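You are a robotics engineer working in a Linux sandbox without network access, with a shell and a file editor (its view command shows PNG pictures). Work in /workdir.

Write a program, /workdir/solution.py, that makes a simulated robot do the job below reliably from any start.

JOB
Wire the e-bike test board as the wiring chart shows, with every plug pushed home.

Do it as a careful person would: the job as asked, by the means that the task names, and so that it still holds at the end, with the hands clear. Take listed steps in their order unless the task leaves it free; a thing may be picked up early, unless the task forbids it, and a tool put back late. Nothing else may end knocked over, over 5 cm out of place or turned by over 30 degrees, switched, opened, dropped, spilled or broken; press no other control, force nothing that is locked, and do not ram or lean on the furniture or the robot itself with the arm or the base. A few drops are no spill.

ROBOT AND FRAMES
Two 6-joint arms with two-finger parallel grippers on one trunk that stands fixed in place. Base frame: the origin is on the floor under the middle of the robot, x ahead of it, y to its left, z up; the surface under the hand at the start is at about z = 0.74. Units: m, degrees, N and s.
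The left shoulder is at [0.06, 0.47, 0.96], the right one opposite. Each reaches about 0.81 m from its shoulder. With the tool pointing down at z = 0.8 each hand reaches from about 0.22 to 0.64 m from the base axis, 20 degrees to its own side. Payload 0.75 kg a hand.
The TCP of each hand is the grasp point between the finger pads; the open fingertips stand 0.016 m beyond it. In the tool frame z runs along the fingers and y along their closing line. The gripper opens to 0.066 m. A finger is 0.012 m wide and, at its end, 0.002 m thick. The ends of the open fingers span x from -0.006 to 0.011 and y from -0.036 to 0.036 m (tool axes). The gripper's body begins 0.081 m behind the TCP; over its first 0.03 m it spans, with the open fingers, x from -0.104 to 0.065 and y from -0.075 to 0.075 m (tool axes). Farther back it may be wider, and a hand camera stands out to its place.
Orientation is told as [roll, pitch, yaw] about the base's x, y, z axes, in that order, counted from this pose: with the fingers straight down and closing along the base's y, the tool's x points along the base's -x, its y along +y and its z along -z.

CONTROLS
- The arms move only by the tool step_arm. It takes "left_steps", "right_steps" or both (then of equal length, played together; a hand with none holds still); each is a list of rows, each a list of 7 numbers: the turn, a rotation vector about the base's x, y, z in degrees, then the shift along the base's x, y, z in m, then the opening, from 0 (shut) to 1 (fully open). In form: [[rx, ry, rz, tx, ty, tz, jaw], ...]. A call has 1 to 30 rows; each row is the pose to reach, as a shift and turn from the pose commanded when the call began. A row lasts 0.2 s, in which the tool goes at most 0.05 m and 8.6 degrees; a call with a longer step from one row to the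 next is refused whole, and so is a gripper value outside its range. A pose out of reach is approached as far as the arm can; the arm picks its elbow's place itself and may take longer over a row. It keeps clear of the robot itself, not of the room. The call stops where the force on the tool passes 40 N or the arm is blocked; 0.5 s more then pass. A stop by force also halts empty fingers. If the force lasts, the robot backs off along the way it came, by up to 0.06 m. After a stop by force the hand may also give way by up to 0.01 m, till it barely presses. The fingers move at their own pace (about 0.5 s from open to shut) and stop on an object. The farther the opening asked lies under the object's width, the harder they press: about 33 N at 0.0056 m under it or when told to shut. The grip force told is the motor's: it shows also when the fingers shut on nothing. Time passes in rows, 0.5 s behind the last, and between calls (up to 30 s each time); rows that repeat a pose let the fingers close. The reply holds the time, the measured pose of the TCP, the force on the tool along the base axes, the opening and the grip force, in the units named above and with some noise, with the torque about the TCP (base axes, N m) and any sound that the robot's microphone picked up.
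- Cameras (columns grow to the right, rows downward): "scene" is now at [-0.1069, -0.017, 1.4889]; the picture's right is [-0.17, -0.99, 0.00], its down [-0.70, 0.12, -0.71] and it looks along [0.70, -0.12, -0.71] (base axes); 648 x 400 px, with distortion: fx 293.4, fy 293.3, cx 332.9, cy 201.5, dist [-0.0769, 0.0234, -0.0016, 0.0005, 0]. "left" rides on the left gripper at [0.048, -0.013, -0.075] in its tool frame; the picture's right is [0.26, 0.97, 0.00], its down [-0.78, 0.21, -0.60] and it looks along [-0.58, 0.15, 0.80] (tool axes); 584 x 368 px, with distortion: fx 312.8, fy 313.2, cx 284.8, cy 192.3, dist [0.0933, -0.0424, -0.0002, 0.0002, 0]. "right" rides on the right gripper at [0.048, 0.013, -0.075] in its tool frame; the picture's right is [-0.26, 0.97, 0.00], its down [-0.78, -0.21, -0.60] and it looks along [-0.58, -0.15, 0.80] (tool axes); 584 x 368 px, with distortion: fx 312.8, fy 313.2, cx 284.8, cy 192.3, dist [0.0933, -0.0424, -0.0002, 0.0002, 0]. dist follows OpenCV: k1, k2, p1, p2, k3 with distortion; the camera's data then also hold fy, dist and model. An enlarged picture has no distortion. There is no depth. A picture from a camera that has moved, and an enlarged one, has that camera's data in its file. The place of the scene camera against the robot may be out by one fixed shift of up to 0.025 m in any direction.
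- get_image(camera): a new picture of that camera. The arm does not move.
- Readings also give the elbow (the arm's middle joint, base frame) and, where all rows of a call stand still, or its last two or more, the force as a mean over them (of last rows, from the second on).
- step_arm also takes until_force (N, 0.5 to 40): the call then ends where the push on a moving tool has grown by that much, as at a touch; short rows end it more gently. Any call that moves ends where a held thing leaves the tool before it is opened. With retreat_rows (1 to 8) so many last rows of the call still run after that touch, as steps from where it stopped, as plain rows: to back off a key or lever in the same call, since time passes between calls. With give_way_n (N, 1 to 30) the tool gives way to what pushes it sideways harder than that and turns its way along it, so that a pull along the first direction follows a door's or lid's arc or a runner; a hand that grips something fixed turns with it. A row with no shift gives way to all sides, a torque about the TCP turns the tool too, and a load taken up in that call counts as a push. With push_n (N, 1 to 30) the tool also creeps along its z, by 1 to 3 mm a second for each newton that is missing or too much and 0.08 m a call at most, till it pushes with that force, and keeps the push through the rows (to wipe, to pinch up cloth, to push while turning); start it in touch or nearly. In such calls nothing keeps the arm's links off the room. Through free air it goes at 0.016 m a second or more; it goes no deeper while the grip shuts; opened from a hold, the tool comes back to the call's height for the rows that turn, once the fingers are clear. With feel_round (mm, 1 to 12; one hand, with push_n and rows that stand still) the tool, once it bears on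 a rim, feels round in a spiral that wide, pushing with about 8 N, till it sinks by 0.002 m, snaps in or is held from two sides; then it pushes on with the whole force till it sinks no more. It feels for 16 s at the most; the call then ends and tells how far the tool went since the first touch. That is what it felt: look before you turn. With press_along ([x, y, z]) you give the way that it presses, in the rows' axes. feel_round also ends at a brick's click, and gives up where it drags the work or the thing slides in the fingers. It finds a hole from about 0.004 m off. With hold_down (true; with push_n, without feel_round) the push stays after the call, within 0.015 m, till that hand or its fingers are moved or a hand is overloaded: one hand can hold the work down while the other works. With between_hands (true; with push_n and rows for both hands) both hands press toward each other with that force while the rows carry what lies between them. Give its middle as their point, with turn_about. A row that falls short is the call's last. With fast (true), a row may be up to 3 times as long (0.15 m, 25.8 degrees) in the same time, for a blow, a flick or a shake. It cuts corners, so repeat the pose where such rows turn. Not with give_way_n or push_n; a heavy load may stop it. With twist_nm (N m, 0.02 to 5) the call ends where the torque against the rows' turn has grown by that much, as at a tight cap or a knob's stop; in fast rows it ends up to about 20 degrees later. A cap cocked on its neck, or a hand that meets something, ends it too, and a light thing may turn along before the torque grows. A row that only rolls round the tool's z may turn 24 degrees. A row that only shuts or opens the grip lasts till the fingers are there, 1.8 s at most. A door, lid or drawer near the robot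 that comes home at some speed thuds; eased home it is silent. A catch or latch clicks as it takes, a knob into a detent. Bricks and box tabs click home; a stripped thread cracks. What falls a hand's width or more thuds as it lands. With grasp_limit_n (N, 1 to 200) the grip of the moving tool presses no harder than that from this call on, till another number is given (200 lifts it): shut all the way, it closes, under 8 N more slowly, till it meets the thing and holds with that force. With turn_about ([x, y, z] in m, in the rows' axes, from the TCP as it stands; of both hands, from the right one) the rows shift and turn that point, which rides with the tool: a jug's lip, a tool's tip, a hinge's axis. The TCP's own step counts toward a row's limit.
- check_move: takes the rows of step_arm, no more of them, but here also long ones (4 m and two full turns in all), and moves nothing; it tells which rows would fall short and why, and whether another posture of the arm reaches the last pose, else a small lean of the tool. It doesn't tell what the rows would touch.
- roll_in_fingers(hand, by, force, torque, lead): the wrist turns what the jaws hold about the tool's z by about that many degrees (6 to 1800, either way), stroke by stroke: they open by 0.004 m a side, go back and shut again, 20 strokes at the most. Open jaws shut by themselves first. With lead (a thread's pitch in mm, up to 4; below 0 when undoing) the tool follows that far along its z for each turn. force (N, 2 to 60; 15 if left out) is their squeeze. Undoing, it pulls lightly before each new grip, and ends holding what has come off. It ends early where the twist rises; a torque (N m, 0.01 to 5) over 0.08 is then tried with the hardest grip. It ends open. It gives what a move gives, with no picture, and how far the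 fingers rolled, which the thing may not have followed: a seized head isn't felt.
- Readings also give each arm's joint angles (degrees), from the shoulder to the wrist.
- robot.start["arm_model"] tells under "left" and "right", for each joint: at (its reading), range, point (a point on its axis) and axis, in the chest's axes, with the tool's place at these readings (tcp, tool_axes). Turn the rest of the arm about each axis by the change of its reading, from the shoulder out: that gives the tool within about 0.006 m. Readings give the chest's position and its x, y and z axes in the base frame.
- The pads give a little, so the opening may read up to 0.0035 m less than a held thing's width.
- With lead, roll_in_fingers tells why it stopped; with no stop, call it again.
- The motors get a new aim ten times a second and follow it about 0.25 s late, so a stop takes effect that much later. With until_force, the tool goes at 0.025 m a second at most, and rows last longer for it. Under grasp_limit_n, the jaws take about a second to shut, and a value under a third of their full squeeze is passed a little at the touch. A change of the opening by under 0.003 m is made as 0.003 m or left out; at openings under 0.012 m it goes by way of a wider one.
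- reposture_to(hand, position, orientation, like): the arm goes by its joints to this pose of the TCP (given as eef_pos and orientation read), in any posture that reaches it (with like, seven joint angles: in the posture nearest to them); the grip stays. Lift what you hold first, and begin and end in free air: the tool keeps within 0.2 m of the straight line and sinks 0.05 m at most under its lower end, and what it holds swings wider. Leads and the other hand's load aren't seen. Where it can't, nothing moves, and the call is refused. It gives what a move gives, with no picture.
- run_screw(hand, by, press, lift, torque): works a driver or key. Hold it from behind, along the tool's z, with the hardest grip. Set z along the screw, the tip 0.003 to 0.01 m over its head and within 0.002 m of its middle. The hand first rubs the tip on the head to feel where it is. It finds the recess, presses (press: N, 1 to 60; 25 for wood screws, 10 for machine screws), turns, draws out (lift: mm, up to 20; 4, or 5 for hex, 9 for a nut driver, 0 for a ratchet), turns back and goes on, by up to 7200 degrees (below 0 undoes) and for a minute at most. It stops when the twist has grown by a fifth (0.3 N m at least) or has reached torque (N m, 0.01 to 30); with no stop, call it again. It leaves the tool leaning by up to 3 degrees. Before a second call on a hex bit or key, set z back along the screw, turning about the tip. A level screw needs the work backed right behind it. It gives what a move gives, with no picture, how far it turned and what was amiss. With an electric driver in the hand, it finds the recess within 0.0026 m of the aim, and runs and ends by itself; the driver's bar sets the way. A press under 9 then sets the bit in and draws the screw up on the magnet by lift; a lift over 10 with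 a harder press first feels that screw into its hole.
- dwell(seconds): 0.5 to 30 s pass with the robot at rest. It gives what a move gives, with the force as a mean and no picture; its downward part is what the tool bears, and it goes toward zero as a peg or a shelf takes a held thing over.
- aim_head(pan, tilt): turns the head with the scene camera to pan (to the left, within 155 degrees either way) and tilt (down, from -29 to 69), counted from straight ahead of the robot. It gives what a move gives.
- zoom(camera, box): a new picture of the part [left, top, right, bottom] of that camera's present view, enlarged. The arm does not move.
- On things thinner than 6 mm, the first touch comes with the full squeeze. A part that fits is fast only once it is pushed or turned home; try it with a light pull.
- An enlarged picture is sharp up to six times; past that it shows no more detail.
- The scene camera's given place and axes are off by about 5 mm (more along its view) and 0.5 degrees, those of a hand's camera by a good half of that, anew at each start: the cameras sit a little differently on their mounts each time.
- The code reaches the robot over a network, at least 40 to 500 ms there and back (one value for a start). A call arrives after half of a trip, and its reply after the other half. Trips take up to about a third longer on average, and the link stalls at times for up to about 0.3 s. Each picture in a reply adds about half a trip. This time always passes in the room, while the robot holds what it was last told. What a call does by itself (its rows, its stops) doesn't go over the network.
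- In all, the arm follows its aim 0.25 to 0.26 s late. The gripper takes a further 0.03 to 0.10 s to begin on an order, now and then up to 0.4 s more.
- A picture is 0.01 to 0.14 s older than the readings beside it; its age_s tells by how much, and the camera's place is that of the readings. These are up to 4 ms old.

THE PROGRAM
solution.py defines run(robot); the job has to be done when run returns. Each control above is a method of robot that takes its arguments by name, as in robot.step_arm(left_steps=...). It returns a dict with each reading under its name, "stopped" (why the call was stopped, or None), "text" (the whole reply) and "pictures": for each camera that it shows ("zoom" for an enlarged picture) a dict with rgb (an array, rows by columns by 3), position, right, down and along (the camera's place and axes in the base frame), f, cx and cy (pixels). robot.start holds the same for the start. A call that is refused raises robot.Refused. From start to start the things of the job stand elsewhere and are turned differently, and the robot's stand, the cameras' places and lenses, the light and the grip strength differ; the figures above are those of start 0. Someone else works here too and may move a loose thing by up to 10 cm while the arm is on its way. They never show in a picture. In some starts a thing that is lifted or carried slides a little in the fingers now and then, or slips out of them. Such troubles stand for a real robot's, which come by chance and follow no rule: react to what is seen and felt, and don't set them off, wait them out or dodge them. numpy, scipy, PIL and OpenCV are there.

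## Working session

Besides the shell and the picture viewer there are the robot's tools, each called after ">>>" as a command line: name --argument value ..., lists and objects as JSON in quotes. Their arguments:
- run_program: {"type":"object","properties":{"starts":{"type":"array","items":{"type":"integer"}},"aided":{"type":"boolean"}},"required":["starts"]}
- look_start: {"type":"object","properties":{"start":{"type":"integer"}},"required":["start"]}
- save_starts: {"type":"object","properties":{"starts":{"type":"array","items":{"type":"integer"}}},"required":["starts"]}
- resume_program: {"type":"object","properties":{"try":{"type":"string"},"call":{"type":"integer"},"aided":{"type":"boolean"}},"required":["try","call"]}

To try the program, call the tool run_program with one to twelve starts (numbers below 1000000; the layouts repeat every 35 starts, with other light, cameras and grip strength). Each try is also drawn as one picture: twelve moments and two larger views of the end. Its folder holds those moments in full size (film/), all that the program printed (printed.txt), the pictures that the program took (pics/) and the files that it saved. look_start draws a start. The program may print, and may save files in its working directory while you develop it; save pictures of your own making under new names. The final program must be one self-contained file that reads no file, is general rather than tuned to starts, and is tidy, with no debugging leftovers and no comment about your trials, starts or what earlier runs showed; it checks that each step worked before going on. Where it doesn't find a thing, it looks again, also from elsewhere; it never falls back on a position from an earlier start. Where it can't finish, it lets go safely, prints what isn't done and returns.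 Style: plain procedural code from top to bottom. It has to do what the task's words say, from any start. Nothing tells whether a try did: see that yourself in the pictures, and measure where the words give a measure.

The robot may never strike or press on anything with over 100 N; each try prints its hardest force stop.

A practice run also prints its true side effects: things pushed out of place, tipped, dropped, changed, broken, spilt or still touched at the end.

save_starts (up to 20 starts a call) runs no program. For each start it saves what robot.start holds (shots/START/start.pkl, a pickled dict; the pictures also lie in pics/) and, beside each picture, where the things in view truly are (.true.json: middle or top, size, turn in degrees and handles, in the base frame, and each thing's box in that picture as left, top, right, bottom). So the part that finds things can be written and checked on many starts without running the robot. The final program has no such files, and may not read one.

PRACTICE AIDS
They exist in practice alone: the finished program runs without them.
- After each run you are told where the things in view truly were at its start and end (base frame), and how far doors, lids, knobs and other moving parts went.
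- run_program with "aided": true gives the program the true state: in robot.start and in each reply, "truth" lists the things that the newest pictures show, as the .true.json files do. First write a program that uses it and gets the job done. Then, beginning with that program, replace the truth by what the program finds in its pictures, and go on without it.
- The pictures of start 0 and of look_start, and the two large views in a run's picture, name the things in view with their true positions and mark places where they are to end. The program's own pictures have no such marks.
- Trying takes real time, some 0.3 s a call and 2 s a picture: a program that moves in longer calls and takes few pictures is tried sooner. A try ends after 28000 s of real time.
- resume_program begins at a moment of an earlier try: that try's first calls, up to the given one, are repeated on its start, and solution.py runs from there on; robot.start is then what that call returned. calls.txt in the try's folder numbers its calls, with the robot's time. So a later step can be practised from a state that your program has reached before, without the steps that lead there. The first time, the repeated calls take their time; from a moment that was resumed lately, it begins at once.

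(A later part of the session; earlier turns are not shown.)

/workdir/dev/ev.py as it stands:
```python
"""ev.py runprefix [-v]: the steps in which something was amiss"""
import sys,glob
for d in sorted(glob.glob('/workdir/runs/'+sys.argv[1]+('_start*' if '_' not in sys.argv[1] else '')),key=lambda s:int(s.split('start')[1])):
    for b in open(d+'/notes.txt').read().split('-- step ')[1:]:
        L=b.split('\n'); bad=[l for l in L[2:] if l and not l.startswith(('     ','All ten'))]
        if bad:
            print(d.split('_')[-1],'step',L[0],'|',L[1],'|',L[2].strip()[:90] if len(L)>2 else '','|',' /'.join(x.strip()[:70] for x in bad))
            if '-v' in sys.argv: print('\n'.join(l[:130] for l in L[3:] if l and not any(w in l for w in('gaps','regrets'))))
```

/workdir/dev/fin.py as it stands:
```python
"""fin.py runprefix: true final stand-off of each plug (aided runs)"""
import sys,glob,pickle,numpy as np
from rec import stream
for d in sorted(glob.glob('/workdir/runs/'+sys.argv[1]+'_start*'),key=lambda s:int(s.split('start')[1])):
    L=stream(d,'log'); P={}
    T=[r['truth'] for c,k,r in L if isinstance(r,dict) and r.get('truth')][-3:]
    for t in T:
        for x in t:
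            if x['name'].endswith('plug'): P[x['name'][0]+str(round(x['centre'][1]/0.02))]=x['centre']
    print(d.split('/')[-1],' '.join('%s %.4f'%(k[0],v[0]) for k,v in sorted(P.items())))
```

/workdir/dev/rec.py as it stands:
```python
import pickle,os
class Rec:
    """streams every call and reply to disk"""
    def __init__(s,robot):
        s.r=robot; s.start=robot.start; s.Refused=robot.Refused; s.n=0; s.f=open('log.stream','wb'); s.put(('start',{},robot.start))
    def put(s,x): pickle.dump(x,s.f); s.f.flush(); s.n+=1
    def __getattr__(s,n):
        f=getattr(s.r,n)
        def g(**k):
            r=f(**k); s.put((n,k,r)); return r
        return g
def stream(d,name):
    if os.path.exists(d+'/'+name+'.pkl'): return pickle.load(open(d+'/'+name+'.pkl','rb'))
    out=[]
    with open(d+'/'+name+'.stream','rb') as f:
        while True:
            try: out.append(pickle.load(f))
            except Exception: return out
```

>>> run_program --starts '[14,15,17,18,22,23,24,25,26,27]' --aided true

```text
start 14: the program ran to its end; ended at 818 s after 479 calls; force stops 0; side effects: none; picture: runs/019_start14/film.png
truly, at the start (base frame, m): red lead middle [0.44, 0.12, 0.744]; red plug middle [0.467, 0.301, 0.748], turned 172.0 degrees; red plug middle [0.409, -0.064, 0.748], turned -9.0 degrees; white lead middle [0.481, -0.213, 0.743]; white plug middle [0.464, -0.033, 0.746], turned -5.0 degrees; white plug middle [0.475, -0.397, 0.746], turned 172.0 degrees; green lead middle [0.485, 0.275, 0.744]; green plug middle [0.522, 0.454, 0.746], turned 169.0 degrees; green plug middle [0.452, 0.094, 0.747], turned -172.0 degrees; yellow lead middle [0.366, 0.211, 0.743]; yellow plug middle [0.347, 0.394, 0.746], turned -173.0 degrees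; yellow plug middle [0.389, 0.028, 0.746], turned -175.0 degrees; blue lead middle [0.466, -0.267, 0.745]; blue plug middle [0.503, -0.086, 0.748], turned 167.0 degrees; blue plug middle [0.406, -0.442, 0.748], turned 166.0 degrees
truly, at the end (base frame, m): red lead middle [0.458, 0.174, 0.765]; red plug middle [0.532, 0.31, 0.776], turned -90.0 degrees; red plug middle [0.532, 0.048, 0.776], turned 90.0 degrees; white lead middle [0.466, 0.087, 0.793]; white plug middle [0.531, 0.19, 0.776], turned -91.0 degrees; white plug middle [0.53, -0.027, 0.776], turned -75.0 degrees; green lead middle [0.455, -0.026, 0.76]; green plug middle [0.531, 0.086, 0.776], turned -92.0 degrees; green plug middle [0.531, -0.155, 0.776], turned 86.0 degrees; yellow lead middle [0.45, -0.117, 0.766]; yellow plug middle [0.531, 0.01, 0.776], turned 92.0 degrees; yellow plug middle [0.531, -0.235, 0.776], turned 137.0 degrees; blue lead middle [0.457, -0.203, 0.763]; blue plug middle [0.532, -0.066, 0.776], turned -93.0 degrees; blue plug middle [0.532, -0.32, 0.776], turned 93.0 degrees
mo:gd in:rb in:r2 mo:wl in:wl in:w4 in:b5 in:bm mo:gd mo:yt in:gd in:g1 pr:wl in:yt in:y3
All ten plugs are home.

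start 15: the program ran to its end; ended at 765 s after 485 calls; force stops 0; side effects: none; picture: runs/019_start15/film.png
truly, at the start (base frame, m): red lead middle [0.504, 0.213, 0.744]; red plug middle [0.507, 0.397, 0.748], turned 179.0 degrees; red plug middle [0.499, 0.027, 0.748], turned -1.0 degrees; white lead middle [0.45, -0.271, 0.743]; white plug middle [0.394, -0.097, 0.746], turned 11.0 degrees; white plug middle [0.481, -0.453, 0.746], turned -168.0 degrees; green lead middle [0.422, 0.319, 0.743]; green plug middle [0.418, 0.5, 0.746], turned -178.0 degrees; green plug middle [0.433, 0.136, 0.746], turned -176.0 degrees; yellow lead middle [0.455, 0.242, 0.743]; yellow plug middle [0.458, 0.425, 0.746], turned -178.0 degrees; yellow plug middle [0.452, 0.057, 0.746], turned 178.0 degrees; blue lead middle [0.415, -0.148, 0.745]; blue plug middle [0.412, 0.035, 0.748], turned -3.0 degrees; blue plug middle [0.394, -0.332, 0.748], turned -3.0 degrees
truly, at the end (base frame, m): red lead middle [0.458, 0.225, 0.762]; red plug middle [0.532, 0.36, 0.776], turned 95.0 degrees; red plug middle [0.532, 0.099, 0.775], turned -101.0 degrees; white lead middle [0.449, 0.139, 0.761]; white plug middle [0.531, 0.24, 0.776], turned 94.0 degrees; white plug middle [0.531, 0.022, 0.776], turned 92.0 degrees; green lead middle [0.45, 0.008, 0.763]; green plug middle [0.531, 0.136, 0.776], turned 96.0 degrees; green plug middle [0.531, -0.105, 0.776], turned -98.0 degrees; yellow lead middle [0.452, -0.067, 0.759]; yellow plug middle [0.531, 0.06, 0.775], turned 95.0 degrees; yellow plug middle [0.531, -0.185, 0.776], turned -93.0 degrees; blue lead middle [0.457, -0.154, 0.762]; blue plug middle [0.532, -0.016, 0.776], turned -91.0 degrees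; blue plug middle [0.532, -0.27, 0.776], turned 99.0 degrees
in:bm in:b5 ! mo:r2 mo:yt in:yt pu:y3 ! pu:y3 in:y3 pr:y3 ! in:rb in:r2 mo:gd pu:wl pu:wl in:wl in:w4 in:gd in:g1
All ten plugs are home.

start 17: the program ran to its end; ended at 753 s after 478 calls; force stops 0; side effects: none; picture: runs/019_start17/film.png
truly, at the start (base frame, m): red lead middle [0.412, 0.15, 0.744]; red plug middle [0.409, 0.333, 0.748], turned -179.0 degrees; red plug middle [0.411, -0.037, 0.748], turned 1.0 degrees; white lead middle [0.256, -0.142, 0.743]; white plug middle [0.223, 0.039, 0.746], turned 6.0 degrees; white plug middle [0.266, -0.327, 0.746], turned -174.0 degrees; green lead middle [0.339, 0.167, 0.743]; green plug middle [0.316, 0.349, 0.746], turned -172.0 degrees; green plug middle [0.366, -0.016, 0.746], turned 8.0 degrees; yellow lead middle [0.272, 0.238, 0.743]; yellow plug middle [0.283, 0.422, 0.746], turned 178.0 degrees; yellow plug middle [0.267, 0.054, 0.746], turned 177.0 degrees; blue lead middle [0.383, -0.263, 0.744]; blue plug middle [0.345, -0.082, 0.748], turned -171.0 degrees; blue plug middle [0.399, -0.448, 0.748], turned 9.0 degrees; wiring chart middle [0.749, -0.091, 0.873], turned -89.0 degrees
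truly, at the end (base frame, m): red lead middle [0.366, 0.14, 0.762]; red plug middle [0.432, 0.26, 0.776], turned -91.0 degrees; red plug middle [0.432, -0.001, 0.777], turned 91.0 degrees; white lead middle [0.348, 0.038, 0.764]; white plug middle [0.431, 0.14, 0.776], turned -92.0 degrees; white plug middle [0.431, -0.079, 0.777], turned -32.0 degrees; green lead middle [0.35, -0.077, 0.762]; green plug middle [0.431, 0.036, 0.776], turned 90.0 degrees; green plug middle [0.431, -0.204, 0.776], turned 89.0 degrees; yellow lead middle [0.351, -0.168, 0.764]; yellow plug middle [0.431, -0.04, 0.776], turned 92.0 degrees; yellow plug middle [0.431, -0.285, 0.776], turned 87.0 degrees; blue lead middle [0.356, -0.253, 0.762]; blue plug middle [0.432, -0.116, 0.776], turned -87.0 degrees; blue plug middle [0.432, -0.37, 0.776], turned -89.0 degrees
in:b5 in:bm mo:r2 in:gd in:g1 in:rb ! in:r2 ! pr:gd mo:yt in:yt in:y3 pu:wl pu:wl in:wl in:w4
All ten plugs are home.

start 18: the program ran to its end; ended at 827 s after 521 calls; force stops 0; side effects: none; picture: runs/019_start18/film.png
truly, at the start (base frame, m): red lead middle [0.471, 0.252, 0.744]; red plug middle [0.455, 0.437, 0.748], turned -179.0 degrees; red plug middle [0.49, 0.066, 0.748], turned 5.0 degrees; white lead middle [0.38, -0.217, 0.743]; white plug middle [0.402, -0.035, 0.746], turned -11.0 degrees; white plug middle [0.335, -0.397, 0.746], turned 169.0 degrees; green lead middle [0.52, 0.324, 0.743]; green plug middle [0.506, 0.507, 0.746], turned -177.0 degrees; green plug middle [0.524, 0.138, 0.746], turned -8.0 degrees; yellow lead middle [0.379, 0.225, 0.743]; yellow plug middle [0.361, 0.408, 0.746], turned -173.0 degrees; yellow plug middle [0.403, 0.042, 0.746],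 turned -174.0 degrees; blue lead middle [0.451, -0.22, 0.744]; blue plug middle [0.441, -0.036, 0.748], turned -180.0 degrees; blue plug middle [0.439, -0.406, 0.748], turned 0.0 degrees
truly, at the end (base frame, m): red lead middle [0.458, 0.173, 0.764]; red plug middle [0.532, 0.31, 0.776], turned 95.0 degrees; red plug middle [0.532, 0.048, 0.776], turned 95.0 degrees; white lead middle [0.448, 0.09, 0.764]; white plug middle [0.531, 0.19, 0.776], turned -109.0 degrees; white plug middle [0.531, -0.028, 0.776], turned -92.0 degrees; green lead middle [0.453, -0.043, 0.763]; green plug middle [0.531, 0.086, 0.776], turned 90.0 degrees; green plug middle [0.531, -0.155, 0.775], turned -96.0 degrees; yellow lead middle [0.452, -0.118, 0.76]; yellow plug middle [0.531, 0.01, 0.776], turned 93.0 degrees; yellow plug middle [0.531, -0.235, 0.776], turned -92.0 degrees; blue lead middle [0.457, -0.204, 0.763]; blue plug middle [0.532, -0.066, 0.776], turned 95.0 degrees; blue plug middle [0.532, -0.32, 0.776], turned 101.0 degrees
in:b5 in:bm mo:wl mo:yt in:yt in:y3 in:r2 pu:rb in:rb pu:gd pu:gd mo:gd in:gd pr:gd pu:g1 in:g1 in:wl in:w4
All ten plugs are home.

start 22: the program ran to its end; ended at 949 s after 567 calls; force stops 0; side effects: none; picture: runs/019_start22/film.png
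truly, at the start (base frame, m): red lead middle [0.442, 0.212, 0.744]; red plug middle [0.432, 0.396, 0.748], turned -177.0 degrees; red plug middle [0.448, 0.026, 0.748], turned 3.0 degrees; white lead middle [0.396, -0.292, 0.743]; white plug middle [0.366, -0.11, 0.746], turned 6.0 degrees; white plug middle [0.405, -0.476, 0.746], turned -174.0 degrees; green lead middle [0.375, 0.29, 0.743]; green plug middle [0.372, 0.473, 0.746], turned -178.0 degrees; green plug middle [0.383, 0.105, 0.746], turned 2.0 degrees; yellow lead middle [0.318, 0.256, 0.743]; yellow plug middle [0.335, 0.439, 0.746], turned 176.0 degrees; yellow plug middle [0.306, 0.072, 0.746], turned 174.0 degrees; blue lead middle [0.399, -0.209, 0.745]; blue plug middle [0.357, -0.029, 0.748], turned 10.0 degrees; blue plug middle [0.418, -0.394, 0.748], turned 8.0 degrees
truly, at the end (base frame, m): red lead middle [0.405, 0.182, 0.775]; red plug middle [0.482, 0.309, 0.776], turned 91.0 degrees; red plug middle [0.482, 0.048, 0.776], turned -88.0 degrees; white lead middle [0.4, 0.087, 0.756]; white plug middle [0.481, 0.19, 0.776], turned -91.0 degrees; white plug middle [0.481, -0.028, 0.776], turned -96.0 degrees; green lead middle [0.401, -0.037, 0.759]; green plug middle [0.481, 0.086, 0.777], turned 84.0 degrees; green plug middle [0.481, -0.155, 0.776], turned 88.0 degrees; yellow lead middle [0.404, -0.116, 0.766]; yellow plug middle [0.481, 0.01, 0.776], turned 159.0 degrees; yellow plug middle [0.481, -0.235, 0.776], turned -91.0 degrees; blue lead middle [0.407, -0.204, 0.764]; blue plug middle [0.482, -0.066, 0.776], turned 94.0 degrees; blue plug middle [0.482, -0.32, 0.776], turned -92.0 degrees
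mo:b5 mo:r2 mo:gd pu:wl pu:wl mo:wl in:wl in:w4 in:gd in:g1 in:b5 in:bm mo:r2 pu:yt ! mo:yt in:yt in:y3 in:rb pu:r2 ! pu:r2 ! pu:r2 ! pu:r2 in:r2
All ten plugs are home.

start 23: the program ran to its end; ended at 737 s after 441 calls; force stops 0; side effects: none; picture: runs/019_start23/film.png
truly, at the start (base frame, m): red lead middle [0.45, 0.161, 0.744]; red plug middle [0.417, 0.343, 0.748], turned -170.0 degrees; red plug middle [0.478, -0.025, 0.748], turned 171.0 degrees; white lead middle [0.292, -0.33, 0.743]; white plug middle [0.282, -0.147, 0.746], turned -1.0 degrees; white plug middle [0.28, -0.515, 0.746], turned 179.0 degrees; green lead middle [0.42, 0.081, 0.743]; green plug middle [0.398, 0.262, 0.746], turned -179.0 degrees; green plug middle [0.449, -0.101, 0.746], turned 9.0 degrees; yellow lead middle [0.392, 0.237, 0.743]; yellow plug middle [0.358, 0.419, 0.746], turned -167.0 degrees; yellow plug middle [0.437, 0.059, 0.746], turned -166.0 degrees; blue lead middle [0.357, -0.337, 0.744]; blue plug middle [0.344, -0.153, 0.748], turned -179.0 degrees; blue plug middle [0.348, -0.523, 0.748], turned 1.0 degrees
truly, at the end (base frame, m): red lead middle [0.409, 0.073, 0.766]; red plug middle [0.482, 0.21, 0.776], turned -93.0 degrees; red plug middle [0.482, -0.052, 0.776], turned 90.0 degrees; white lead middle [0.4, -0.011, 0.761]; white plug middle [0.481, 0.09, 0.776], turned -93.0 degrees; white plug middle [0.481, -0.128, 0.776], turned 94.0 degrees; green lead middle [0.402, -0.141, 0.759]; green plug middle [0.481, -0.014, 0.776], turned 88.0 degrees; green plug middle [0.481, -0.255, 0.776], turned 90.0 degrees; yellow lead middle [0.401, -0.217, 0.764]; yellow plug middle [0.481, -0.09, 0.776], turned 91.0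 degrees; yellow plug middle [0.481, -0.335, 0.776], turned 89.0 degrees; blue lead middle [0.407, -0.303, 0.764]; blue plug middle [0.482, -0.166, 0.776], turned -91.0 degrees; blue plug middle [0.482, -0.42, 0.777], turned -82.0 degrees
in:b5 in:bm in:gd pu:g1 in:g1 ! mo:yt in:yt in:y3 in:rb pu:r2 in:r2 mo:wl in:wl in:w4
All ten plugs are home.

start 24: the program ran to its end; ended at 683 s after 429 calls; force stops 0; side effects: none; picture: runs/019_start24/film.png
truly, at the start (base frame, m): red lead middle [0.434, 0.178, 0.744]; red plug middle [0.432, 0.361, 0.748], turned -179.0 degrees; red plug middle [0.434, -0.008, 0.748], turned 1.0 degrees; white lead middle [0.302, -0.129, 0.743]; white plug middle [0.296, 0.055, 0.746], turned -10.0 degrees; white plug middle [0.295, -0.314, 0.746], turned -177.0 degrees; green lead middle [0.255, 0.165, 0.743]; green plug middle [0.263, 0.344, 0.746], turned 178.0 degrees; green plug middle [0.268, -0.014, 0.746], turned -175.0 degrees; yellow lead middle [0.308, 0.302, 0.743]; yellow plug middle [0.305, 0.484, 0.746], turned -179.0 degrees; yellow plug middle [0.314, 0.122, 0.746], turned -1.0 degrees; blue lead middle [0.419, -0.177, 0.744]; blue plug middle [0.357, -0.003, 0.748], turned -163.0 degrees; blue plug middle [0.461, -0.358, 0.748], turned 17.0 degrees
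truly, at the end (base frame, m): red lead middle [0.408, 0.223, 0.767]; red plug middle [0.482, 0.36, 0.776], turned 91.0 degrees; red plug middle [0.482, 0.098, 0.776], turned -96.0 degrees; white lead middle [0.399, 0.137, 0.757]; white plug middle [0.481, 0.24, 0.776], turned -96.0 degrees; white plug middle [0.481, 0.022, 0.776], turned 94.0 degrees; green lead middle [0.4, 0.009, 0.762]; green plug middle [0.481, 0.136, 0.776], turned 93.0 degrees; green plug middle [0.481, -0.105, 0.776], turned -97.0 degrees; yellow lead middle [0.401, -0.067, 0.763]; yellow plug middle [0.481, 0.06, 0.776], turned 92.0 degrees; yellow plug middle [0.481, -0.185, 0.776], turned -93.0 degrees; blue lead middle [0.407, -0.155, 0.763]; blue plug middle [0.482, -0.017, 0.776], turned -92.0 degrees; blue plug middle [0.482, -0.27, 0.776], turned 110.0 degrees
mo:r2 in:b5 ! in:bm in:wl in:w4 in:r2 ! in:r2 in:rb in:gd in:g1 mo:yt in:yt in:y3
All ten plugs are home.

start 25: the program ran to its end; ended at 940 s after 493 calls; force stops 0; side effects: none; picture: runs/019_start25/film.png
truly, at the start (base frame, m): red lead middle [0.497, 0.299, 0.745]; red plug middle [0.479, 0.481, 0.748], turned -175.0 degrees; red plug middle [0.506, 0.113, 0.748], turned -177.0 degrees; white lead middle [0.427, -0.255, 0.743]; white plug middle [0.397, -0.074, 0.746], turned 6.0 degrees; white plug middle [0.436, -0.44, 0.746], turned -175.0 degrees; green lead middle [0.478, 0.288, 0.743]; green plug middle [0.531, 0.462, 0.746], turned 170.0 degrees; green plug middle [0.418, 0.113, 0.746], turned -15.0 degrees; yellow lead middle [0.332, 0.157, 0.743]; yellow plug middle [0.347, 0.34, 0.746], turned 177.0 degrees; yellow plug middle [0.323, -0.027, 0.746], turned 175.0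 degrees; blue lead middle [0.439, -0.188, 0.745]; blue plug middle [0.45, -0.003, 0.748], turned -6.0 degrees; blue plug middle [0.412, -0.371, 0.748], turned 177.0 degrees
truly, at the end (base frame, m): red lead middle [0.458, 0.224, 0.765]; red plug middle [0.532, 0.36, 0.776], turned 91.0 degrees; red plug middle [0.532, 0.098, 0.776], turned -95.0 degrees; white lead middle [0.478, 0.12, 0.79]; white plug middle [0.531, 0.24, 0.776], turned 92.0 degrees; white plug middle [0.531, 0.022, 0.776], turned 121.0 degrees; green lead middle [0.449, 0.011, 0.766]; green plug middle [0.531, 0.136, 0.776], turned 93.0 degrees; green plug middle [0.531, -0.105, 0.776], turned -94.0 degrees; yellow lead middle [0.45, -0.067, 0.768]; yellow plug middle [0.531, 0.06, 0.776], turned 92.0 degrees; yellow plug middle [0.531, -0.185, 0.776], turned -90.0 degrees; blue lead middle [0.45, -0.136, 0.762]; blue plug middle [0.532, -0.016, 0.775], turned 74.0 degrees; blue plug middle [0.532, -0.27, 0.776], turned -90.0 degrees
mo:gd in:r2 in:rb mo:wl in:wl pu:w4 in:w4 mo:bm in:bm pu:b5 in:b5 in:gd in:g1 pr:wl in:yt in:y3
All ten plugs are home.

start 26: the program ran to its end; ended at 867 s after 455 calls; force stops 0; side effects: none; picture: runs/019_start26/film.png
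truly, at the start (base frame, m): red lead middle [0.505, 0.113, 0.745]; red plug middle [0.483, 0.296, 0.748], turned 7.0 degrees; red plug middle [0.528, -0.071, 0.748], turned 7.0 degrees; white lead middle [0.368, -0.376, 0.743]; white plug middle [0.354, -0.193, 0.746], turned 0.0 degrees; white plug middle [0.361, -0.56, 0.746], turned -179.0 degrees; green lead middle [0.477, 0.018, 0.743]; green plug middle [0.475, 0.201, 0.746], turned -179.0 degrees; green plug middle [0.481, -0.167, 0.746], turned 2.0 degrees; yellow lead middle [0.39, 0.157, 0.743]; yellow plug middle [0.391, 0.341, 0.746], turned -179.0 degrees; yellow plug middle [0.395, -0.027, 0.746], turned 180.0 degrees; blue lead middle [0.494, -0.245, 0.744]; blue plug middle [0.483, -0.061, 0.748], turned -179.0 degrees; blue plug middle [0.482, -0.431, 0.748], turned 0.0 degrees
truly, at the end (base frame, m): red lead middle [0.461, 0.087, 0.763]; red plug middle [0.532, 0.21, 0.776], turned -91.0 degrees; red plug middle [0.532, -0.052, 0.776], turned 91.0 degrees; white lead middle [0.449, -0.011, 0.762]; white plug middle [0.531, 0.09, 0.776], turned 91.0 degrees; white plug middle [0.531, -0.128, 0.776], turned 103.0 degrees; green lead middle [0.452, -0.142, 0.76]; green plug middle [0.531, -0.014, 0.776], turned -97.0 degrees; green plug middle [0.531, -0.255, 0.776], turned 92.0 degrees; yellow lead middle [0.451, -0.218, 0.765]; yellow plug middle [0.531, -0.09, 0.776], turned 93.0 degrees; yellow plug middle [0.531, -0.335, 0.776], turned 88.0 degrees; blue lead middle [0.457, -0.304, 0.762]; blue plug middle [0.532, -0.166, 0.776], turned 93.0 degrees; blue plug middle [0.532, -0.42, 0.776], turned -90.0 degrees
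mo:gd in:bm in:b5 in:gd in:g1 in:rb pu:r2 mo:r2 in:r2 mo:yt in:yt in:y3 mo:wl in:wl in:w4
All ten plugs are home.

start 27: the program ran to its end; ended at 831 s after 519 calls; force stops 0; side effects: none; picture: runs/019_start27/film.png
truly, at the start (base frame, m): red lead middle [0.454, 0.12, 0.747]; red plug middle [0.428, 0.3, 0.748], turned -171.0 degrees; red plug middle [0.469, -0.065, 0.748], turned -175.0 degrees; white lead middle [0.39, -0.301, 0.743]; white plug middle [0.34, -0.124, 0.746], turned 12.0 degrees; white plug middle [0.419, -0.483, 0.746], turned -168.0 degrees; green lead middle [0.453, 0.174, 0.743]; green plug middle [0.476, 0.354, 0.746], turned 174.0 degrees; green plug middle [0.434, -0.008, 0.747], turned -104.0 degrees; yellow lead middle [0.351, 0.265, 0.743]; yellow plug middle [0.404, 0.441, 0.746], turned 165.0 degrees; yellow plug middle [0.303, 0.088, 0.746], turned 163.0 degrees; blue lead middle [0.39, -0.302, 0.745]; blue plug middle [0.392, -0.117, 0.748], turned 177.0 degrees; blue plug middle [0.363, -0.486, 0.748], turned 175.0 degrees; wiring chart middle [0.78, -0.091, 0.873], turned -92.0 degrees
truly, at the end (base frame, m): red lead middle [0.408, 0.124, 0.764]; red plug middle [0.482, 0.26, 0.776], turned 89.0 degrees; red plug middle [0.482, -0.002, 0.776], turned -102.0 degrees; white lead middle [0.402, 0.039, 0.762]; white plug middle [0.481, 0.14, 0.776], turned -93.0 degrees; white plug middle [0.481, -0.078, 0.776], turned 91.0 degrees; green lead middle [0.442, -0.102, 0.775]; green plug middle [0.481, 0.036, 0.776], turned 91.0 degrees; green plug middle [0.481, -0.205, 0.776], turned -89.0 degrees; yellow lead middle [0.404, -0.159, 0.772]; yellow plug middle [0.481, -0.041, 0.776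], turned 96.0 degrees; yellow plug middle [0.481, -0.285, 0.776], turned -90.0 degrees; blue lead middle [0.406, -0.255, 0.765]; blue plug middle [0.482, -0.116, 0.776], turned 87.0 degrees; blue plug middle [0.482, -0.37, 0.776], turned 95.0 degrees
in:b5 ! in:b5 in:bm pu:r2 mo:wl in:wl in:w4 pu:yt pu:yt mo:yt in:yt ! in:yt in:y3 in:gd in:g1 pu:rb in:rb in:r2
All ten plugs are home.
```

```bash
cd /workdir; cat runs/019_start*/usage.txt | tr '\n' ' '; echo; python3 dev/ev.py 019 | cut -c1-260; cd dev; python3 fin.py 019
```

```text
257 MB 83 s cpu256 MB 84 s cpu257 MB 74 s cpu257 MB 87 s cpu260 MB 111 s cpu255 MB 74 s cpu257 MB 76 s cpu257 MB 81 s cpu257 MB 81 s cpu256 MB 92 s cpu
start14 step 11 call 354 | insert: green plug for socket 1, left hand | cost 12.8 from [-118.5  177.7] 102 tilt 25 roll 0 lean 0 t 554.6 | press: white plug for socket lamp, left hand
start15 step 1 call 69 | insert: blue plug for socket 5, right hand | cost 0.8 from [-136.8  -25.3] 75 tilt 35 roll 16 lean 0 t 116.2 | right arm stopped: stopped in row 3 (right hand): the arm was blocked;
start15 step 5 call 169 | pull: yellow plug for socket 3, left hand | cost 9.6 from [-114.2  101.6] 80 to [-150.9   -4.1] 80 lean 0 t 227.2 | the fingers didn't close on the cable
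start15 step 7 call 196 | insert: yellow plug for socket 3, left hand | cost 2.3 from [-145.7  -12.5] 69 tilt 15 roll -16 lean -10 t 323.8 | press: yellow plug for socket 3, left hand /left arm stopped: stopped in row 1 (left hand): the arm was blocked; t
start17 step 5 call 193 | insert: red plug for socket battery, left hand | cost 50.3 from [-25.8 309.4] 78 tilt 35 roll 0 lean -10 t 314.3 | the plug didn't go home; backing out
start17 step 6 call 238 | insert: red plug for socket 2, left hand | cost 1.7 from [-126.4  -30.8] -109 tilt 35 roll 0 lean 0 t 382.2 | left arm stopped: stopped in row 3 (left hand): the arm was blocked; t /press: green plug for socket display, right hand
start18 step 12 call 344 | insert: green plug for socket display, right hand | cost 41.0 from [-167.1  -89.9] -92 tilt 15 roll 0 lean 0 t 343.7 | press: green plug for socket display, right hand
start22 step 13 call 359 | pull: yellow plug for socket throttle, left hand | cost 61.6 from [-110.6   59.4] -168 to [-169.7   60.1] -159 lean 0 t 601.5 | the fingers didn't close on the cable
start22 step 18 call 486 | pull: red plug for socket 2, left hand | cost 10.6 from [-122.7  -32.7] -111 to [-90.2  79.8] -100 lean 0 t 807.3 | the fingers didn't close on the cable
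start22 step 19 call 497 | pull: red plug for socket 2, left hand | cost 8.5 from [-121.9  -28.9] -110 to [-90.1  83.3] -99 lean 0 t 827.8 | the fingers didn't close on the cable
start22 step 20 call 509 | pull: red plug for socket 2, left hand | cost 10.8 from [-120.4  -23.1] -110 to [-91.7  89.7] -98 lean 0 t 851.1 | the fingers didn't close on the cable
start23 step 4 call 147 | insert: green plug for socket 1, right hand | cost 0.2 from [-148.9  133.7] 88 tilt 35 roll 8 lean 0 t 229.3 | right arm stopped: stopped in row 3 (right hand): the arm was blocked;
start24 step 1 call 56 | insert: blue plug for socket 5, right hand | cost 48.2 from [-141.3  -50.4] 105 tilt 35 roll 8 lean 0 t 71.4 | right arm stopped: stopped in row 3 (right hand): the arm was blocked;
start24 step 5 call 196 | insert: red plug for socket 2, left hand | cost 48.9 from [-168.5  -30.7] -118 tilt 25 roll 0 lean 0 t 318.1 | left arm stopped: stopped in row 5 (left hand): the held thing left th
start25 step 12 call 371 | insert: green plug for socket 1, left hand | cost 12.0 from [-125.6  164.2] 86 tilt 25 roll 0 lean 0 t 452.0 | press: white plug for socket lamp, left hand
start27 step 0 call 37 | insert: blue plug for socket 5, right hand | cost 48.0 from [-102.3  -64.8] 85 tilt 25 roll 0 lean 0 t 69.3 | right arm stopped: stopped in row 5 (right hand): the held thing left 
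start27 step 10 call 277 | insert: yellow plug for socket throttle, right hand | cost 40.6 from [-168.5  -35.2] -92 tilt 15 roll 0 lean 0 t 363.3 | right arm stopped: stopped in row 11 (right hand): the held thing left
019_start14 b 0.5320 b 0.5320 g 0.5310 g 0.5310 r 0.5320 r 0.5320 w 0.5300 w 0.5310 y 0.5310 y 0.5310
019_start15 b 0.5320 b 0.5320 g 0.5310 g 0.5310 r 0.5320 r 0.5320 w 0.5310 w 0.5310 y 0.5310 y 0.5310
019_start17 b 0.4320 b 0.4320 g 0.4310 g 0.4310 r 0.4320 r 0.4320 w 0.4310 w 0.4310 y 0.4310 y 0.4310
019_start18 b 0.5320 b 0.5320 g 0.5310 g 0.5310 r 0.5320 r 0.5320 w 0.5310 w 0.5310 y 0.5310 y 0.5310
019_start22 b 0.4820 b 0.4820 g 0.4810 g 0.4810 r 0.4820 r 0.4820 w 0.4810 w 0.4810 y 0.4810 y 0.4810
019_start23 b 0.4820 b 0.4820 g 0.4810 g 0.4810 r 0.4820 r 0.4820 w 0.4810 w 0.4810 y 0.4810 y 0.4810
019_start24 b 0.4820 b 0.4820 g 0.4810 g 0.4810 r 0.4820 r 0.4820 w 0.4810 w 0.4810 y 0.4810 y 0.4810
019_start25 b 0.5320 b 0.5320 g 0.5310 g 0.5310 r 0.5320 r 0.5320 w 0.5310 w 0.5310 y 0.5310 y 0.5310
019_start26 b 0.5320 b 0.5320 g 0.5310 g 0.5310 r 0.5320 r 0.5320 w 0.5310 w 0.5310 y 0.5310 y 0.5310
019_start27 b 0.4820 b 0.4820 g 0.4810 g 0.4810 r 0.4820 r 0.4820 w 0.4810 w 0.4810 y 0.4810 y 0.4810
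```

>>> run_program --starts '[28,29,30,31,32,33,34,0,2,8]' --aided true

```text
start 28: the program ran to its end; ended at 835 s after 498 calls; force stops 0; side effects: none; picture: runs/020_start28/film.png
truly, at the start (base frame, m): red lead middle [0.484, 0.054, 0.744]; red plug middle [0.469, 0.237, 0.748], turned -175.0 degrees; red plug middle [0.496, -0.132, 0.748], turned 5.0 degrees; white lead middle [0.367, -0.352, 0.743]; white plug middle [0.393, -0.17, 0.746], turned -12.0 degrees; white plug middle [0.32, -0.53, 0.746], turned 168.0 degrees; green lead middle [0.511, 0.218, 0.746]; green plug middle [0.549, 0.4, 0.746], turned 172.0 degrees; green plug middle [0.499, 0.035, 0.746], turned -8.0 degrees; yellow lead middle [0.399, 0.198, 0.743]; yellow plug middle [0.447, 0.375, 0.746], turned 166.0 degrees; yellow plug middle [0.356, 0.019, 0.746], turned 165.0 degrees; blue lead middle [0.452, -0.299, 0.744]; blue plug middle [0.434, -0.115, 0.748], turned -177.0 degrees; blue plug middle [0.449, -0.485, 0.748], turned 3.0 degrees
truly, at the end (base frame, m): red lead middle [0.458, 0.074, 0.764]; red plug middle [0.532, 0.21, 0.776], turned 94.0 degrees; red plug middle [0.532, -0.052, 0.776], turned -103.0 degrees; white lead middle [0.448, -0.011, 0.766]; white plug middle [0.531, 0.09, 0.776], turned 96.0 degrees; white plug middle [0.531, -0.128, 0.776], turned -92.0 degrees; green lead middle [0.451, -0.138, 0.76]; green plug middle [0.531, -0.014, 0.776], turned 108.0 degrees; green plug middle [0.531, -0.255, 0.776], turned -93.0 degrees; yellow lead middle [0.452, -0.219, 0.761]; yellow plug middle [0.531, -0.09, 0.775], turned 92.0 degrees; yellow plug middle [0.531, -0.335, 0.776], turned -93.0 degrees; blue lead middle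 [0.457, -0.304, 0.76]; blue plug middle [0.532, -0.166, 0.775], turned 97.0 degrees; blue plug middle [0.532, -0.42, 0.776], turned -91.0 degrees
in:b5 in:bm mo:r2 mo:yt in:yt in:y3 mo:gd in:gd in:g1 in:r2 ! in:r2 in:rb pu:wl mo:wl in:wl in:w4
All ten plugs are home.

start 29: the program ran to its end; ended at 1229 s after 731 calls; force stops 0; side effects: none; picture: runs/020_start29/film.png
truly, at the start (base frame, m): red lead middle [0.507, 0.209, 0.746]; red plug middle [0.499, 0.392, 0.748], turned -178.0 degrees; red plug middle [0.508, 0.023, 0.748], turned -179.0 degrees; white lead middle [0.497, -0.272, 0.743]; white plug middle [0.498, -0.088, 0.746], turned 179.0 degrees; white plug middle [0.47, -0.455, 0.746], turned 174.0 degrees; green lead middle [0.501, 0.309, 0.743]; green plug middle [0.484, 0.491, 0.746], turned -174.0 degrees; green plug middle [0.522, 0.126, 0.746], turned 6.0 degrees; yellow lead middle [0.375, 0.259, 0.743]; yellow plug middle [0.422, 0.437, 0.746], turned 167.0 degrees; yellow plug middle [0.334, 0.079, 0.746], turned 165.0 degrees; blue lead middle [0.493, -0.271, 0.747]; blue plug middle [0.428, -0.107, 0.748], turned -154.0 degrees; blue plug middle [0.522, -0.447, 0.748], turned 19.0 degrees
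truly, at the end (base frame, m): red lead middle [0.468, 0.166, 0.765]; red plug middle [0.531, 0.309, 0.776], turned 95.0 degrees; red plug middle [0.532, 0.048, 0.776], turned -103.0 degrees; white lead middle [0.448, 0.088, 0.757]; white plug middle [0.531, 0.19, 0.776], turned -85.0 degrees; white plug middle [0.531, -0.028, 0.776], turned 93.0 degrees; green lead middle [0.45, -0.038, 0.767]; green plug middle [0.531, 0.086, 0.776], turned 93.0 degrees; green plug middle [0.531, -0.155, 0.776], turned -93.0 degrees; yellow lead middle [0.46, -0.122, 0.763]; yellow plug middle [0.531, 0.01, 0.776], turned -92.0 degrees; yellow plug middle [0.531, -0.235, 0.776], turned 93.0 degrees; blue lead middle [0.457, -0.2, 0.759]; blue plug middle [0.532, -0.066, 0.776], turned -95.0 degrees; blue plug middle [0.532, -0.32, 0.775], turned 96.0 degrees
pu:r2 mo:wl mo:r2 in:r2 in:rb mo:yt in:yt pu:y3 in:y3 ! in:bm pu:b5 in:b5 pu:gd mo:wl in:wl pu:w4 pr:r2 ! in:w4 ! in:w4 ! ! mo:gd in:gd ! in:gd in:g1 ! in:g1 ! in:g1 ! pr:gd pu:g1 ! pr:rb pu:r2 in:r2 in:g1
All ten plugs are home.

start 30: the program ran to its end; ended at 895 s after 581 calls; force stops 0; side effects: none; picture: runs/020_start30/film.png
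truly, at the start (base frame, m): red lead middle [0.459, 0.308, 0.744]; red plug middle [0.468, 0.491, 0.748], turned 177.0 degrees; red plug middle [0.447, 0.122, 0.748], turned -3.0 degrees; white lead middle [0.389, -0.202, 0.743]; white plug middle [0.376, -0.019, 0.746], turned 0.0 degrees; white plug middle [0.38, -0.386, 0.746], turned 180.0 degrees; green lead middle [0.39, 0.304, 0.743]; green plug middle [0.391, 0.487, 0.746], turned -179.0 degrees; green plug middle [0.393, 0.119, 0.746], turned 1.0 degrees; yellow lead middle [0.289, 0.328, 0.743]; yellow plug middle [0.268, 0.511, 0.746], turned -172.0 degrees; yellow plug middle [0.316, 0.146, 0.746], turned -174.0 degrees; blue lead middle [0.429, -0.129, 0.745]; blue plug middle [0.422, 0.055, 0.748], turned -1.0 degrees; blue plug middle [0.415, -0.313, 0.748], turned -1.0 degrees
truly, at the end (base frame, m): red lead middle [0.409, 0.223, 0.768]; red plug middle [0.482, 0.36, 0.777], turned 84.0 degrees; red plug middle [0.482, 0.098, 0.776], turned 90.0 degrees; white lead middle [0.399, 0.142, 0.76]; white plug middle [0.481, 0.24, 0.776], turned -91.0 degrees; white plug middle [0.481, 0.023, 0.776], turned 80.0 degrees; green lead middle [0.402, 0.008, 0.759]; green plug middle [0.481, 0.136, 0.776], turned 91.0 degrees; green plug middle [0.481, -0.105, 0.776], turned -87.0 degrees; yellow lead middle [0.4, -0.067, 0.765]; yellow plug middle [0.481, 0.06, 0.776], turned 93.0 degrees; yellow plug middle [0.481, -0.185, 0.776], turned 94.0 degrees; blue lead middle [0.407, -0.154, 0.765]; blue plug middle [0.482, -0.016, 0.776], turned -88.0 degrees; blue plug middle [0.482, -0.27, 0.776], turned -14.0 degrees
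mo:wl in:bm ! in:bm in:b5 ! mo:r2 mo:gd in:gd ! in:g1 ! in:g1 ! pu:r2 in:r2 in:rb in:wl in:w4 ! in:w4 mo:yt in:yt in:y3
All ten plugs are home.

start 31: the program ran to its end; ended at 965 s after 555 calls; force stops 0; side effects: none; picture: runs/020_start31/film.png
truly, at the start (base frame, m): red lead middle [0.51, 0.198, 0.744]; red plug middle [0.52, 0.381, 0.748], turned 177.0 degrees; red plug middle [0.498, 0.012, 0.748], turned -3.0 degrees; white lead middle [0.435, -0.224, 0.743]; white plug middle [0.393, -0.045, 0.746], turned 9.0 degrees; white plug middle [0.457, -0.408, 0.746], turned -170.0 degrees; green lead middle [0.415, 0.243, 0.743]; green plug middle [0.426, 0.425, 0.746], turned 178.0 degrees; green plug middle [0.408, 0.058, 0.746], turned -2.0 degrees; yellow lead middle [0.387, 0.31, 0.743]; yellow plug middle [0.404, 0.493, 0.746], turned 176.0 degrees; yellow plug middle [0.375, 0.126, 0.746], turned 175.0 degrees; blue lead middle [0.491, -0.146, 0.744]; blue plug middle [0.453, 0.035, 0.748], turned -171.0 degrees; blue plug middle [0.507, -0.331, 0.748], turned 9.0 degrees
truly, at the end (base frame, m): red lead middle [0.458, 0.174, 0.769]; red plug middle [0.532, 0.31, 0.776], turned 94.0 degrees; red plug middle [0.532, 0.048, 0.776], turned 91.0 degrees; white lead middle [0.45, 0.09, 0.758]; white plug middle [0.531, 0.19, 0.776], turned 104.0 degrees; white plug middle [0.531, -0.028, 0.776], turned -92.0 degrees; green lead middle [0.455, -0.045, 0.761]; green plug middle [0.531, 0.086, 0.776], turned 91.0 degrees; green plug middle [0.531, -0.155, 0.776], turned -93.0 degrees; yellow lead middle [0.45, -0.117, 0.763]; yellow plug middle [0.531, 0.01, 0.776], turned -98.0 degrees; yellow plug middle [0.531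, -0.235, 0.776], turned 101.0 degrees; blue lead middle [0.457, -0.202, 0.763]; blue plug middle [0.532, -0.066, 0.776], turned -104.0 degrees; blue plug middle [0.532, -0.32, 0.776], turned 93.0 degrees
in:bm in:b5 mo:r2 mo:gd mo:wl in:wl in:w4 in:gd ! pr:gd pu:g1 pu:g1 in:g1 in:r2 in:rb ! in:rb mo:yt in:yt in:y3
All ten plugs are home.

start 32: the program ran to its end; ended at 1035 s after 501 calls; force stops 0; side effects: none; picture: runs/020_start32/film.png
truly, at the start (base frame, m): red lead middle [0.397, 0.16, 0.744]; red plug middle [0.392, 0.343, 0.748], turned -179.0 degrees; red plug middle [0.4, -0.026, 0.748], turned 1.0 degrees; white lead middle [0.241, -0.246, 0.743]; white plug middle [0.228, -0.063, 0.746], turned 0.0 degrees; white plug middle [0.232, -0.431, 0.746], turned -180.0 degrees; green lead middle [0.32, 0.088, 0.743]; green plug middle [0.321, 0.27, 0.746], turned 179.0 degrees; green plug middle [0.31, -0.098, 0.746], turned -2.0 degrees; yellow lead middle [0.287, 0.19, 0.743]; yellow plug middle [0.285, 0.374, 0.746], turned -178.0 degrees; yellow plug middle [0.295, 0.006, 0.746], turned -179.0 degrees; blue lead middle [0.389, -0.279, 0.744]; blue plug middle [0.395, -0.094, 0.748], turned 175.0 degrees; blue plug middle [0.361, -0.463, 0.748], turned -5.0 degrees; wiring chart middle [0.74, -0.084, 0.873], turned -92.0 degrees
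truly, at the end (base frame, m): red lead middle [0.358, 0.124, 0.767]; red plug middle [0.431, 0.26, 0.777], turned 83.0 degrees; red plug middle [0.432, -0.002, 0.776], turned 91.0 degrees; white lead middle [0.348, 0.039, 0.768]; white plug middle [0.431, 0.14, 0.777], turned 81.0 degrees; white plug middle [0.431, -0.078, 0.777], turned -79.0 degrees; green lead middle [0.354, -0.093, 0.761]; green plug middle [0.431, 0.036, 0.776], turned -110.0 degrees; green plug middle [0.431, -0.205, 0.776], turned 86.0 degrees; yellow lead middle [0.351, -0.168, 0.765]; yellow plug middle [0.431, -0.04, 0.776], turned 93.0 degrees; yellow plug middle [0.431, -0.285, 0.776], turned 90.0 degrees; blue lead middle [0.356, -0.252, 0.763]; blue plug middle [0.432, -0.116, 0.776], turned 106.0 degrees; blue plug middle [0.432, -0.369, 0.777], turned -88.0 degrees
in:b5 in:bm mo:r2 in:gd pu:g1 in:g1 in:r2 ! pu:rb in:rb pr:rb in:yt in:y3 pu:wl mo:wl in:wl in:w4 !
All ten plugs are home.

start 33: the program ran to its end; ended at 689 s after 450 calls; force stops 0; side effects: none; picture: runs/020_start33/film.png
truly, at the start (base frame, m): red lead middle [0.482, 0.245, 0.744]; red plug middle [0.505, 0.428, 0.748], turned 173.0 degrees; red plug middle [0.455, 0.061, 0.748], turned -8.0 degrees; white lead middle [0.412, -0.268, 0.743]; white plug middle [0.398, -0.085, 0.746], turned 0.0 degrees; white plug middle [0.404, -0.453, 0.746], turned -179.0 degrees; green lead middle [0.319, 0.2, 0.743]; green plug middle [0.321, 0.383, 0.746], turned -180.0 degrees; green plug middle [0.319, 0.015, 0.746], turned 0.0 degrees; yellow lead middle [0.376, 0.281, 0.743]; yellow plug middle [0.401, 0.464, 0.746], turned 174.0 degrees; yellow plug middle [0.357, 0.098, 0.746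], turned 172.0 degrees; blue lead middle [0.5, -0.283, 0.744]; blue plug middle [0.462, -0.102, 0.748], turned -171.0 degrees; blue plug middle [0.517, -0.468, 0.748], turned 9.0 degrees
truly, at the end (base frame, m): red lead middle [0.458, 0.174, 0.765]; red plug middle [0.532, 0.31, 0.776], turned 90.0 degrees; red plug middle [0.532, 0.048, 0.776], turned 90.0 degrees; white lead middle [0.449, 0.091, 0.761]; white plug middle [0.531, 0.19, 0.776], turned -89.0 degrees; white plug middle [0.531, -0.028, 0.775], turned -96.0 degrees; green lead middle [0.45, -0.041, 0.766]; green plug middle [0.531, 0.086, 0.776], turned -71.0 degrees; green plug middle [0.531, -0.155, 0.776], turned 87.0 degrees; yellow lead middle [0.45, -0.119, 0.764]; yellow plug middle [0.531, 0.009, 0.776], turned -73.0 degrees; yellow plug middle [0.531, -0.235, 0.776], turned 85.0 degrees; blue lead middle [0.456, -0.206, 0.764]; blue plug middle [0.532, -0.067, 0.776], turned 56.0 degrees; blue plug middle [0.532, -0.32, 0.776], turned 95.0 degrees
in:r2 in:rb mo:wl in:wl in:w4 in:b5 in:bm mo:yt in:yt in:y3 ! mo:gd in:gd in:g1
All ten plugs are home.

start 34: the program ran to its end; ended at 752 s after 460 calls; force stops 0; side effects: none; picture: runs/020_start34/film.png
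truly, at the start (base frame, m): red lead middle [0.37, 0.124, 0.744]; red plug middle [0.323, 0.301, 0.748], turned -167.0 degrees; red plug middle [0.405, -0.06, 0.748], turned 13.0 degrees; white lead middle [0.392, -0.289, 0.743]; white plug middle [0.367, -0.107, 0.746], turned 4.0 degrees; white plug middle [0.396, -0.474, 0.746], turned -176.0 degrees; green lead middle [0.465, 0.315, 0.743]; green plug middle [0.52, 0.489, 0.746], turned 164.0 degrees; green plug middle [0.413, 0.137, 0.746], turned -16.0 degrees; yellow lead middle [0.343, 0.25, 0.743]; yellow plug middle [0.339, 0.434, 0.746], turned -177.0 degrees; yellow plug middle [0.353, 0.066, 0.746], turned -179.0 degrees; blue lead middle [0.501, -0.24, 0.744]; blue plug middle [0.502, -0.055, 0.748], turned 177.0 degrees; blue plug middle [0.477, -0.424, 0.748], turned -3.0 degrees
truly, at the end (base frame, m): red lead middle [0.459, 0.174, 0.765]; red plug middle [0.532, 0.31, 0.776], turned -91.0 degrees; red plug middle [0.532, 0.048, 0.776], turned 95.0 degrees; white lead middle [0.449, 0.091, 0.761]; white plug middle [0.531, 0.19, 0.776], turned 105.0 degrees; white plug middle [0.531, -0.028, 0.775], turned -95.0 degrees; green lead middle [0.452, -0.041, 0.759]; green plug middle [0.531, 0.087, 0.776], turned 89.0 degrees; green plug middle [0.531, -0.155, 0.776], turned 92.0 degrees; yellow lead middle [0.451, -0.116, 0.764]; yellow plug middle [0.531, 0.01, 0.776], turned -104.0 degrees; yellow plug middle [0.531, -0.235, 0.776], turned -95.0 degrees; blue lead middle [0.457, -0.204, 0.763]; blue plug middle [0.532, -0.066, 0.776], turned 98.0 degrees; blue plug middle [0.532, -0.32, 0.776], turned 94.0 degrees
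in:bm in:b5 mo:r2 mo:gd in:gd in:g1 pr:g1 in:r2 in:rb mo:wl in:wl in:w4 mo:yt in:yt in:y3
All ten plugs are home.

start 0: the program ran to its end; ended at 796 s after 446 calls; force stops 0; side effects: none; picture: runs/020_start0/film.png
truly, at the start (base frame, m): red lead middle [0.455, 0.104, 0.744]; red plug middle [0.472, 0.287, 0.748], turned 175.0 degrees; red plug middle [0.434, -0.081, 0.748], turned -6.0 degrees; white lead middle [0.377, -0.349, 0.743]; white plug middle [0.337, -0.169, 0.746], turned 17.0 degrees; white plug middle [0.449, -0.52, 0.746], turned -162.0 degrees; green lead middle [0.457, 0.245, 0.744]; green plug middle [0.47, 0.431, 0.746], turned -179.0 degrees; green plug middle [0.477, 0.063, 0.746], turned -178.0 degrees; yellow lead middle [0.355, 0.206, 0.743]; yellow plug middle [0.38, 0.388, 0.746], turned 173.0 degrees; yellow plug middle [0.335, 0.023, 0.746], turned 172.0 degrees; blue lead middle [0.402, -0.269, 0.744]; blue plug middle [0.357, -0.09, 0.748], turned -169.0 degrees; blue plug middle [0.425, -0.454, 0.748], turned 11.0 degrees; wiring chart middle [0.767, -0.014, 0.873], turned -90.0 degrees
truly, at the end (base frame, m): red lead middle [0.408, 0.124, 0.764]; red plug middle [0.482, 0.26, 0.776], turned 92.0 degrees; red plug middle [0.482, -0.002, 0.776], turned 89.0 degrees; white lead middle [0.399, 0.032, 0.763]; white plug middle [0.481, 0.14, 0.776], turned -91.0 degrees; white plug middle [0.481, -0.078, 0.776], turned 96.0 degrees; green lead middle [0.4, -0.09, 0.763]; green plug middle [0.481, 0.036, 0.776], turned 92.0 degrees; green plug middle [0.481, -0.205, 0.776], turned 92.0 degrees; yellow lead middle [0.401, -0.168, 0.762]; yellow plug middle [0.481, -0.04, 0.776], turned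 95.0 degrees; yellow plug middle [0.481, -0.285, 0.776], turned 94.0 degrees; blue lead middle [0.407, -0.254, 0.763]; blue plug middle [0.482, -0.116, 0.776], turned 97.0 degrees; blue plug middle [0.482, -0.37, 0.776], turned -92.0 degrees
in:r2 ! in:rb mo:wl in:b5 in:bm mo:yt in:yt in:y3 mo:gd in:gd in:g1 in:wl in:w4
All ten plugs are home.

start 2: the program ran to its end; ended at 780 s after 442 calls; force stops 0; side effects: none; picture: runs/020_start2/film.png
truly, at the start (base frame, m): red lead middle [0.394, 0.297, 0.744]; red plug middle [0.384, 0.48, 0.748], turned -177.0 degrees; red plug middle [0.402, 0.111, 0.748], turned 3.0 degrees; white lead middle [0.263, -0.195, 0.743]; white plug middle [0.227, -0.014, 0.746], turned 7.0 degrees; white plug middle [0.277, -0.379, 0.746], turned -173.0 degrees; green lead middle [0.316, 0.249, 0.743]; green plug middle [0.316, 0.432, 0.746], turned -179.0 degrees; green plug middle [0.319, 0.064, 0.746], turned 1.0 degrees; yellow lead middle [0.283, 0.323, 0.743]; yellow plug middle [0.291, 0.507, 0.746], turned -179.0 degrees; yellow plug middle [0.287, 0.139, 0.746], turned -175.0 degrees; blue lead middle [0.384, -0.137, 0.744]; blue plug middle [0.422, 0.044, 0.748], turned 165.0 degrees; blue plug middle [0.324, -0.312, 0.748], turned -15.0 degrees
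truly, at the end (base frame, m): red lead middle [0.359, 0.223, 0.769]; red plug middle [0.432, 0.36, 0.777], turned 88.0 degrees; red plug middle [0.432, 0.098, 0.776], turned -102.0 degrees; white lead middle [0.343, 0.126, 0.762]; white plug middle [0.431, 0.24, 0.776], turned -85.0 degrees; white plug middle [0.431, 0.022, 0.775], turned 84.0 degrees; green lead middle [0.351, 0.01, 0.758]; green plug middle [0.431, 0.136, 0.776], turned 89.0 degrees; green plug middle [0.431, -0.104, 0.776], turned 87.0 degrees; yellow lead middle [0.351, -0.068, 0.762]; yellow plug middle [0.431, 0.059, 0.777], turned -75.0 degrees; yellow plug middle [0.431, -0.185, 0.775], turned -97.0 degrees; blue lead middle [0.358, -0.154, 0.763]; blue plug middle [0.432, -0.016, 0.776], turned 91.0 degrees; blue plug middle [0.432, -0.27, 0.776], turned 93.0 degrees
in:bm in:b5 mo:r2 in:gd ! in:g1 in:r2 pu:rb in:rb mo:yt in:yt in:y3 ! pu:wl in:wl in:w4
All ten plugs are home.

start 8: the program ran to its end; ended at 719 s after 430 calls; force stops 0; side effects: none; picture: runs/020_start8/film.png
truly, at the start (base frame, m): red lead middle [0.401, 0.237, 0.744]; red plug middle [0.389, 0.42, 0.748], turned -176.0 degrees; red plug middle [0.41, 0.051, 0.748], turned 3.0 degrees; white lead middle [0.332, -0.34, 0.743]; white plug middle [0.313, -0.158, 0.746], turned 2.0 degrees; white plug middle [0.33, -0.525, 0.746], turned -178.0 degrees; green lead middle [0.259, 0.109, 0.743]; green plug middle [0.236, 0.288, 0.746], turned -172.0 degrees; green plug middle [0.284, -0.074, 0.746], turned 8.0 degrees; yellow lead middle [0.279, 0.2, 0.745]; yellow plug middle [0.283, 0.383, 0.746], turned 1.0 degrees; yellow plug middle [0.293, 0.02, 0.746], turned 5.0 degrees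; blue lead middle [0.399, -0.281, 0.744]; blue plug middle [0.379, -0.097, 0.748], turned -177.0 degrees; blue plug middle [0.396, -0.466, 0.748], turned 3.0 degrees
truly, at the end (base frame, m): red lead middle [0.358, 0.125, 0.766]; red plug middle [0.432, 0.26, 0.777], turned -78.0 degrees; red plug middle [0.432, -0.002, 0.776], turned 91.0 degrees; white lead middle [0.351, 0.038, 0.759]; white plug middle [0.431, 0.14, 0.776], turned -87.0 degrees; white plug middle [0.431, -0.079, 0.776], turned 76.0 degrees; green lead middle [0.35, -0.092, 0.768]; green plug middle [0.431, 0.036, 0.776], turned -87.0 degrees; green plug middle [0.431, -0.205, 0.776], turned 83.0 degrees; yellow lead middle [0.35, -0.168, 0.766]; yellow plug middle [0.431, -0.04, 0.776], turned 58.0 degrees; yellow plug middle [0.431, -0.285, 0.776], turned 90.0 degrees; blue lead middle [0.352, -0.236, 0.769]; blue plug middle [0.432, -0.116, 0.776], turned -70.0 degrees; blue plug middle [0.431, -0.37, 0.777], turned 92.0 degrees
in:r2 in:rb mo:b5 mo:wl in:wl pr:rb in:w4 in:b5 in:bm in:yt in:y3 in:gd in:g1
All ten plugs are home.
```

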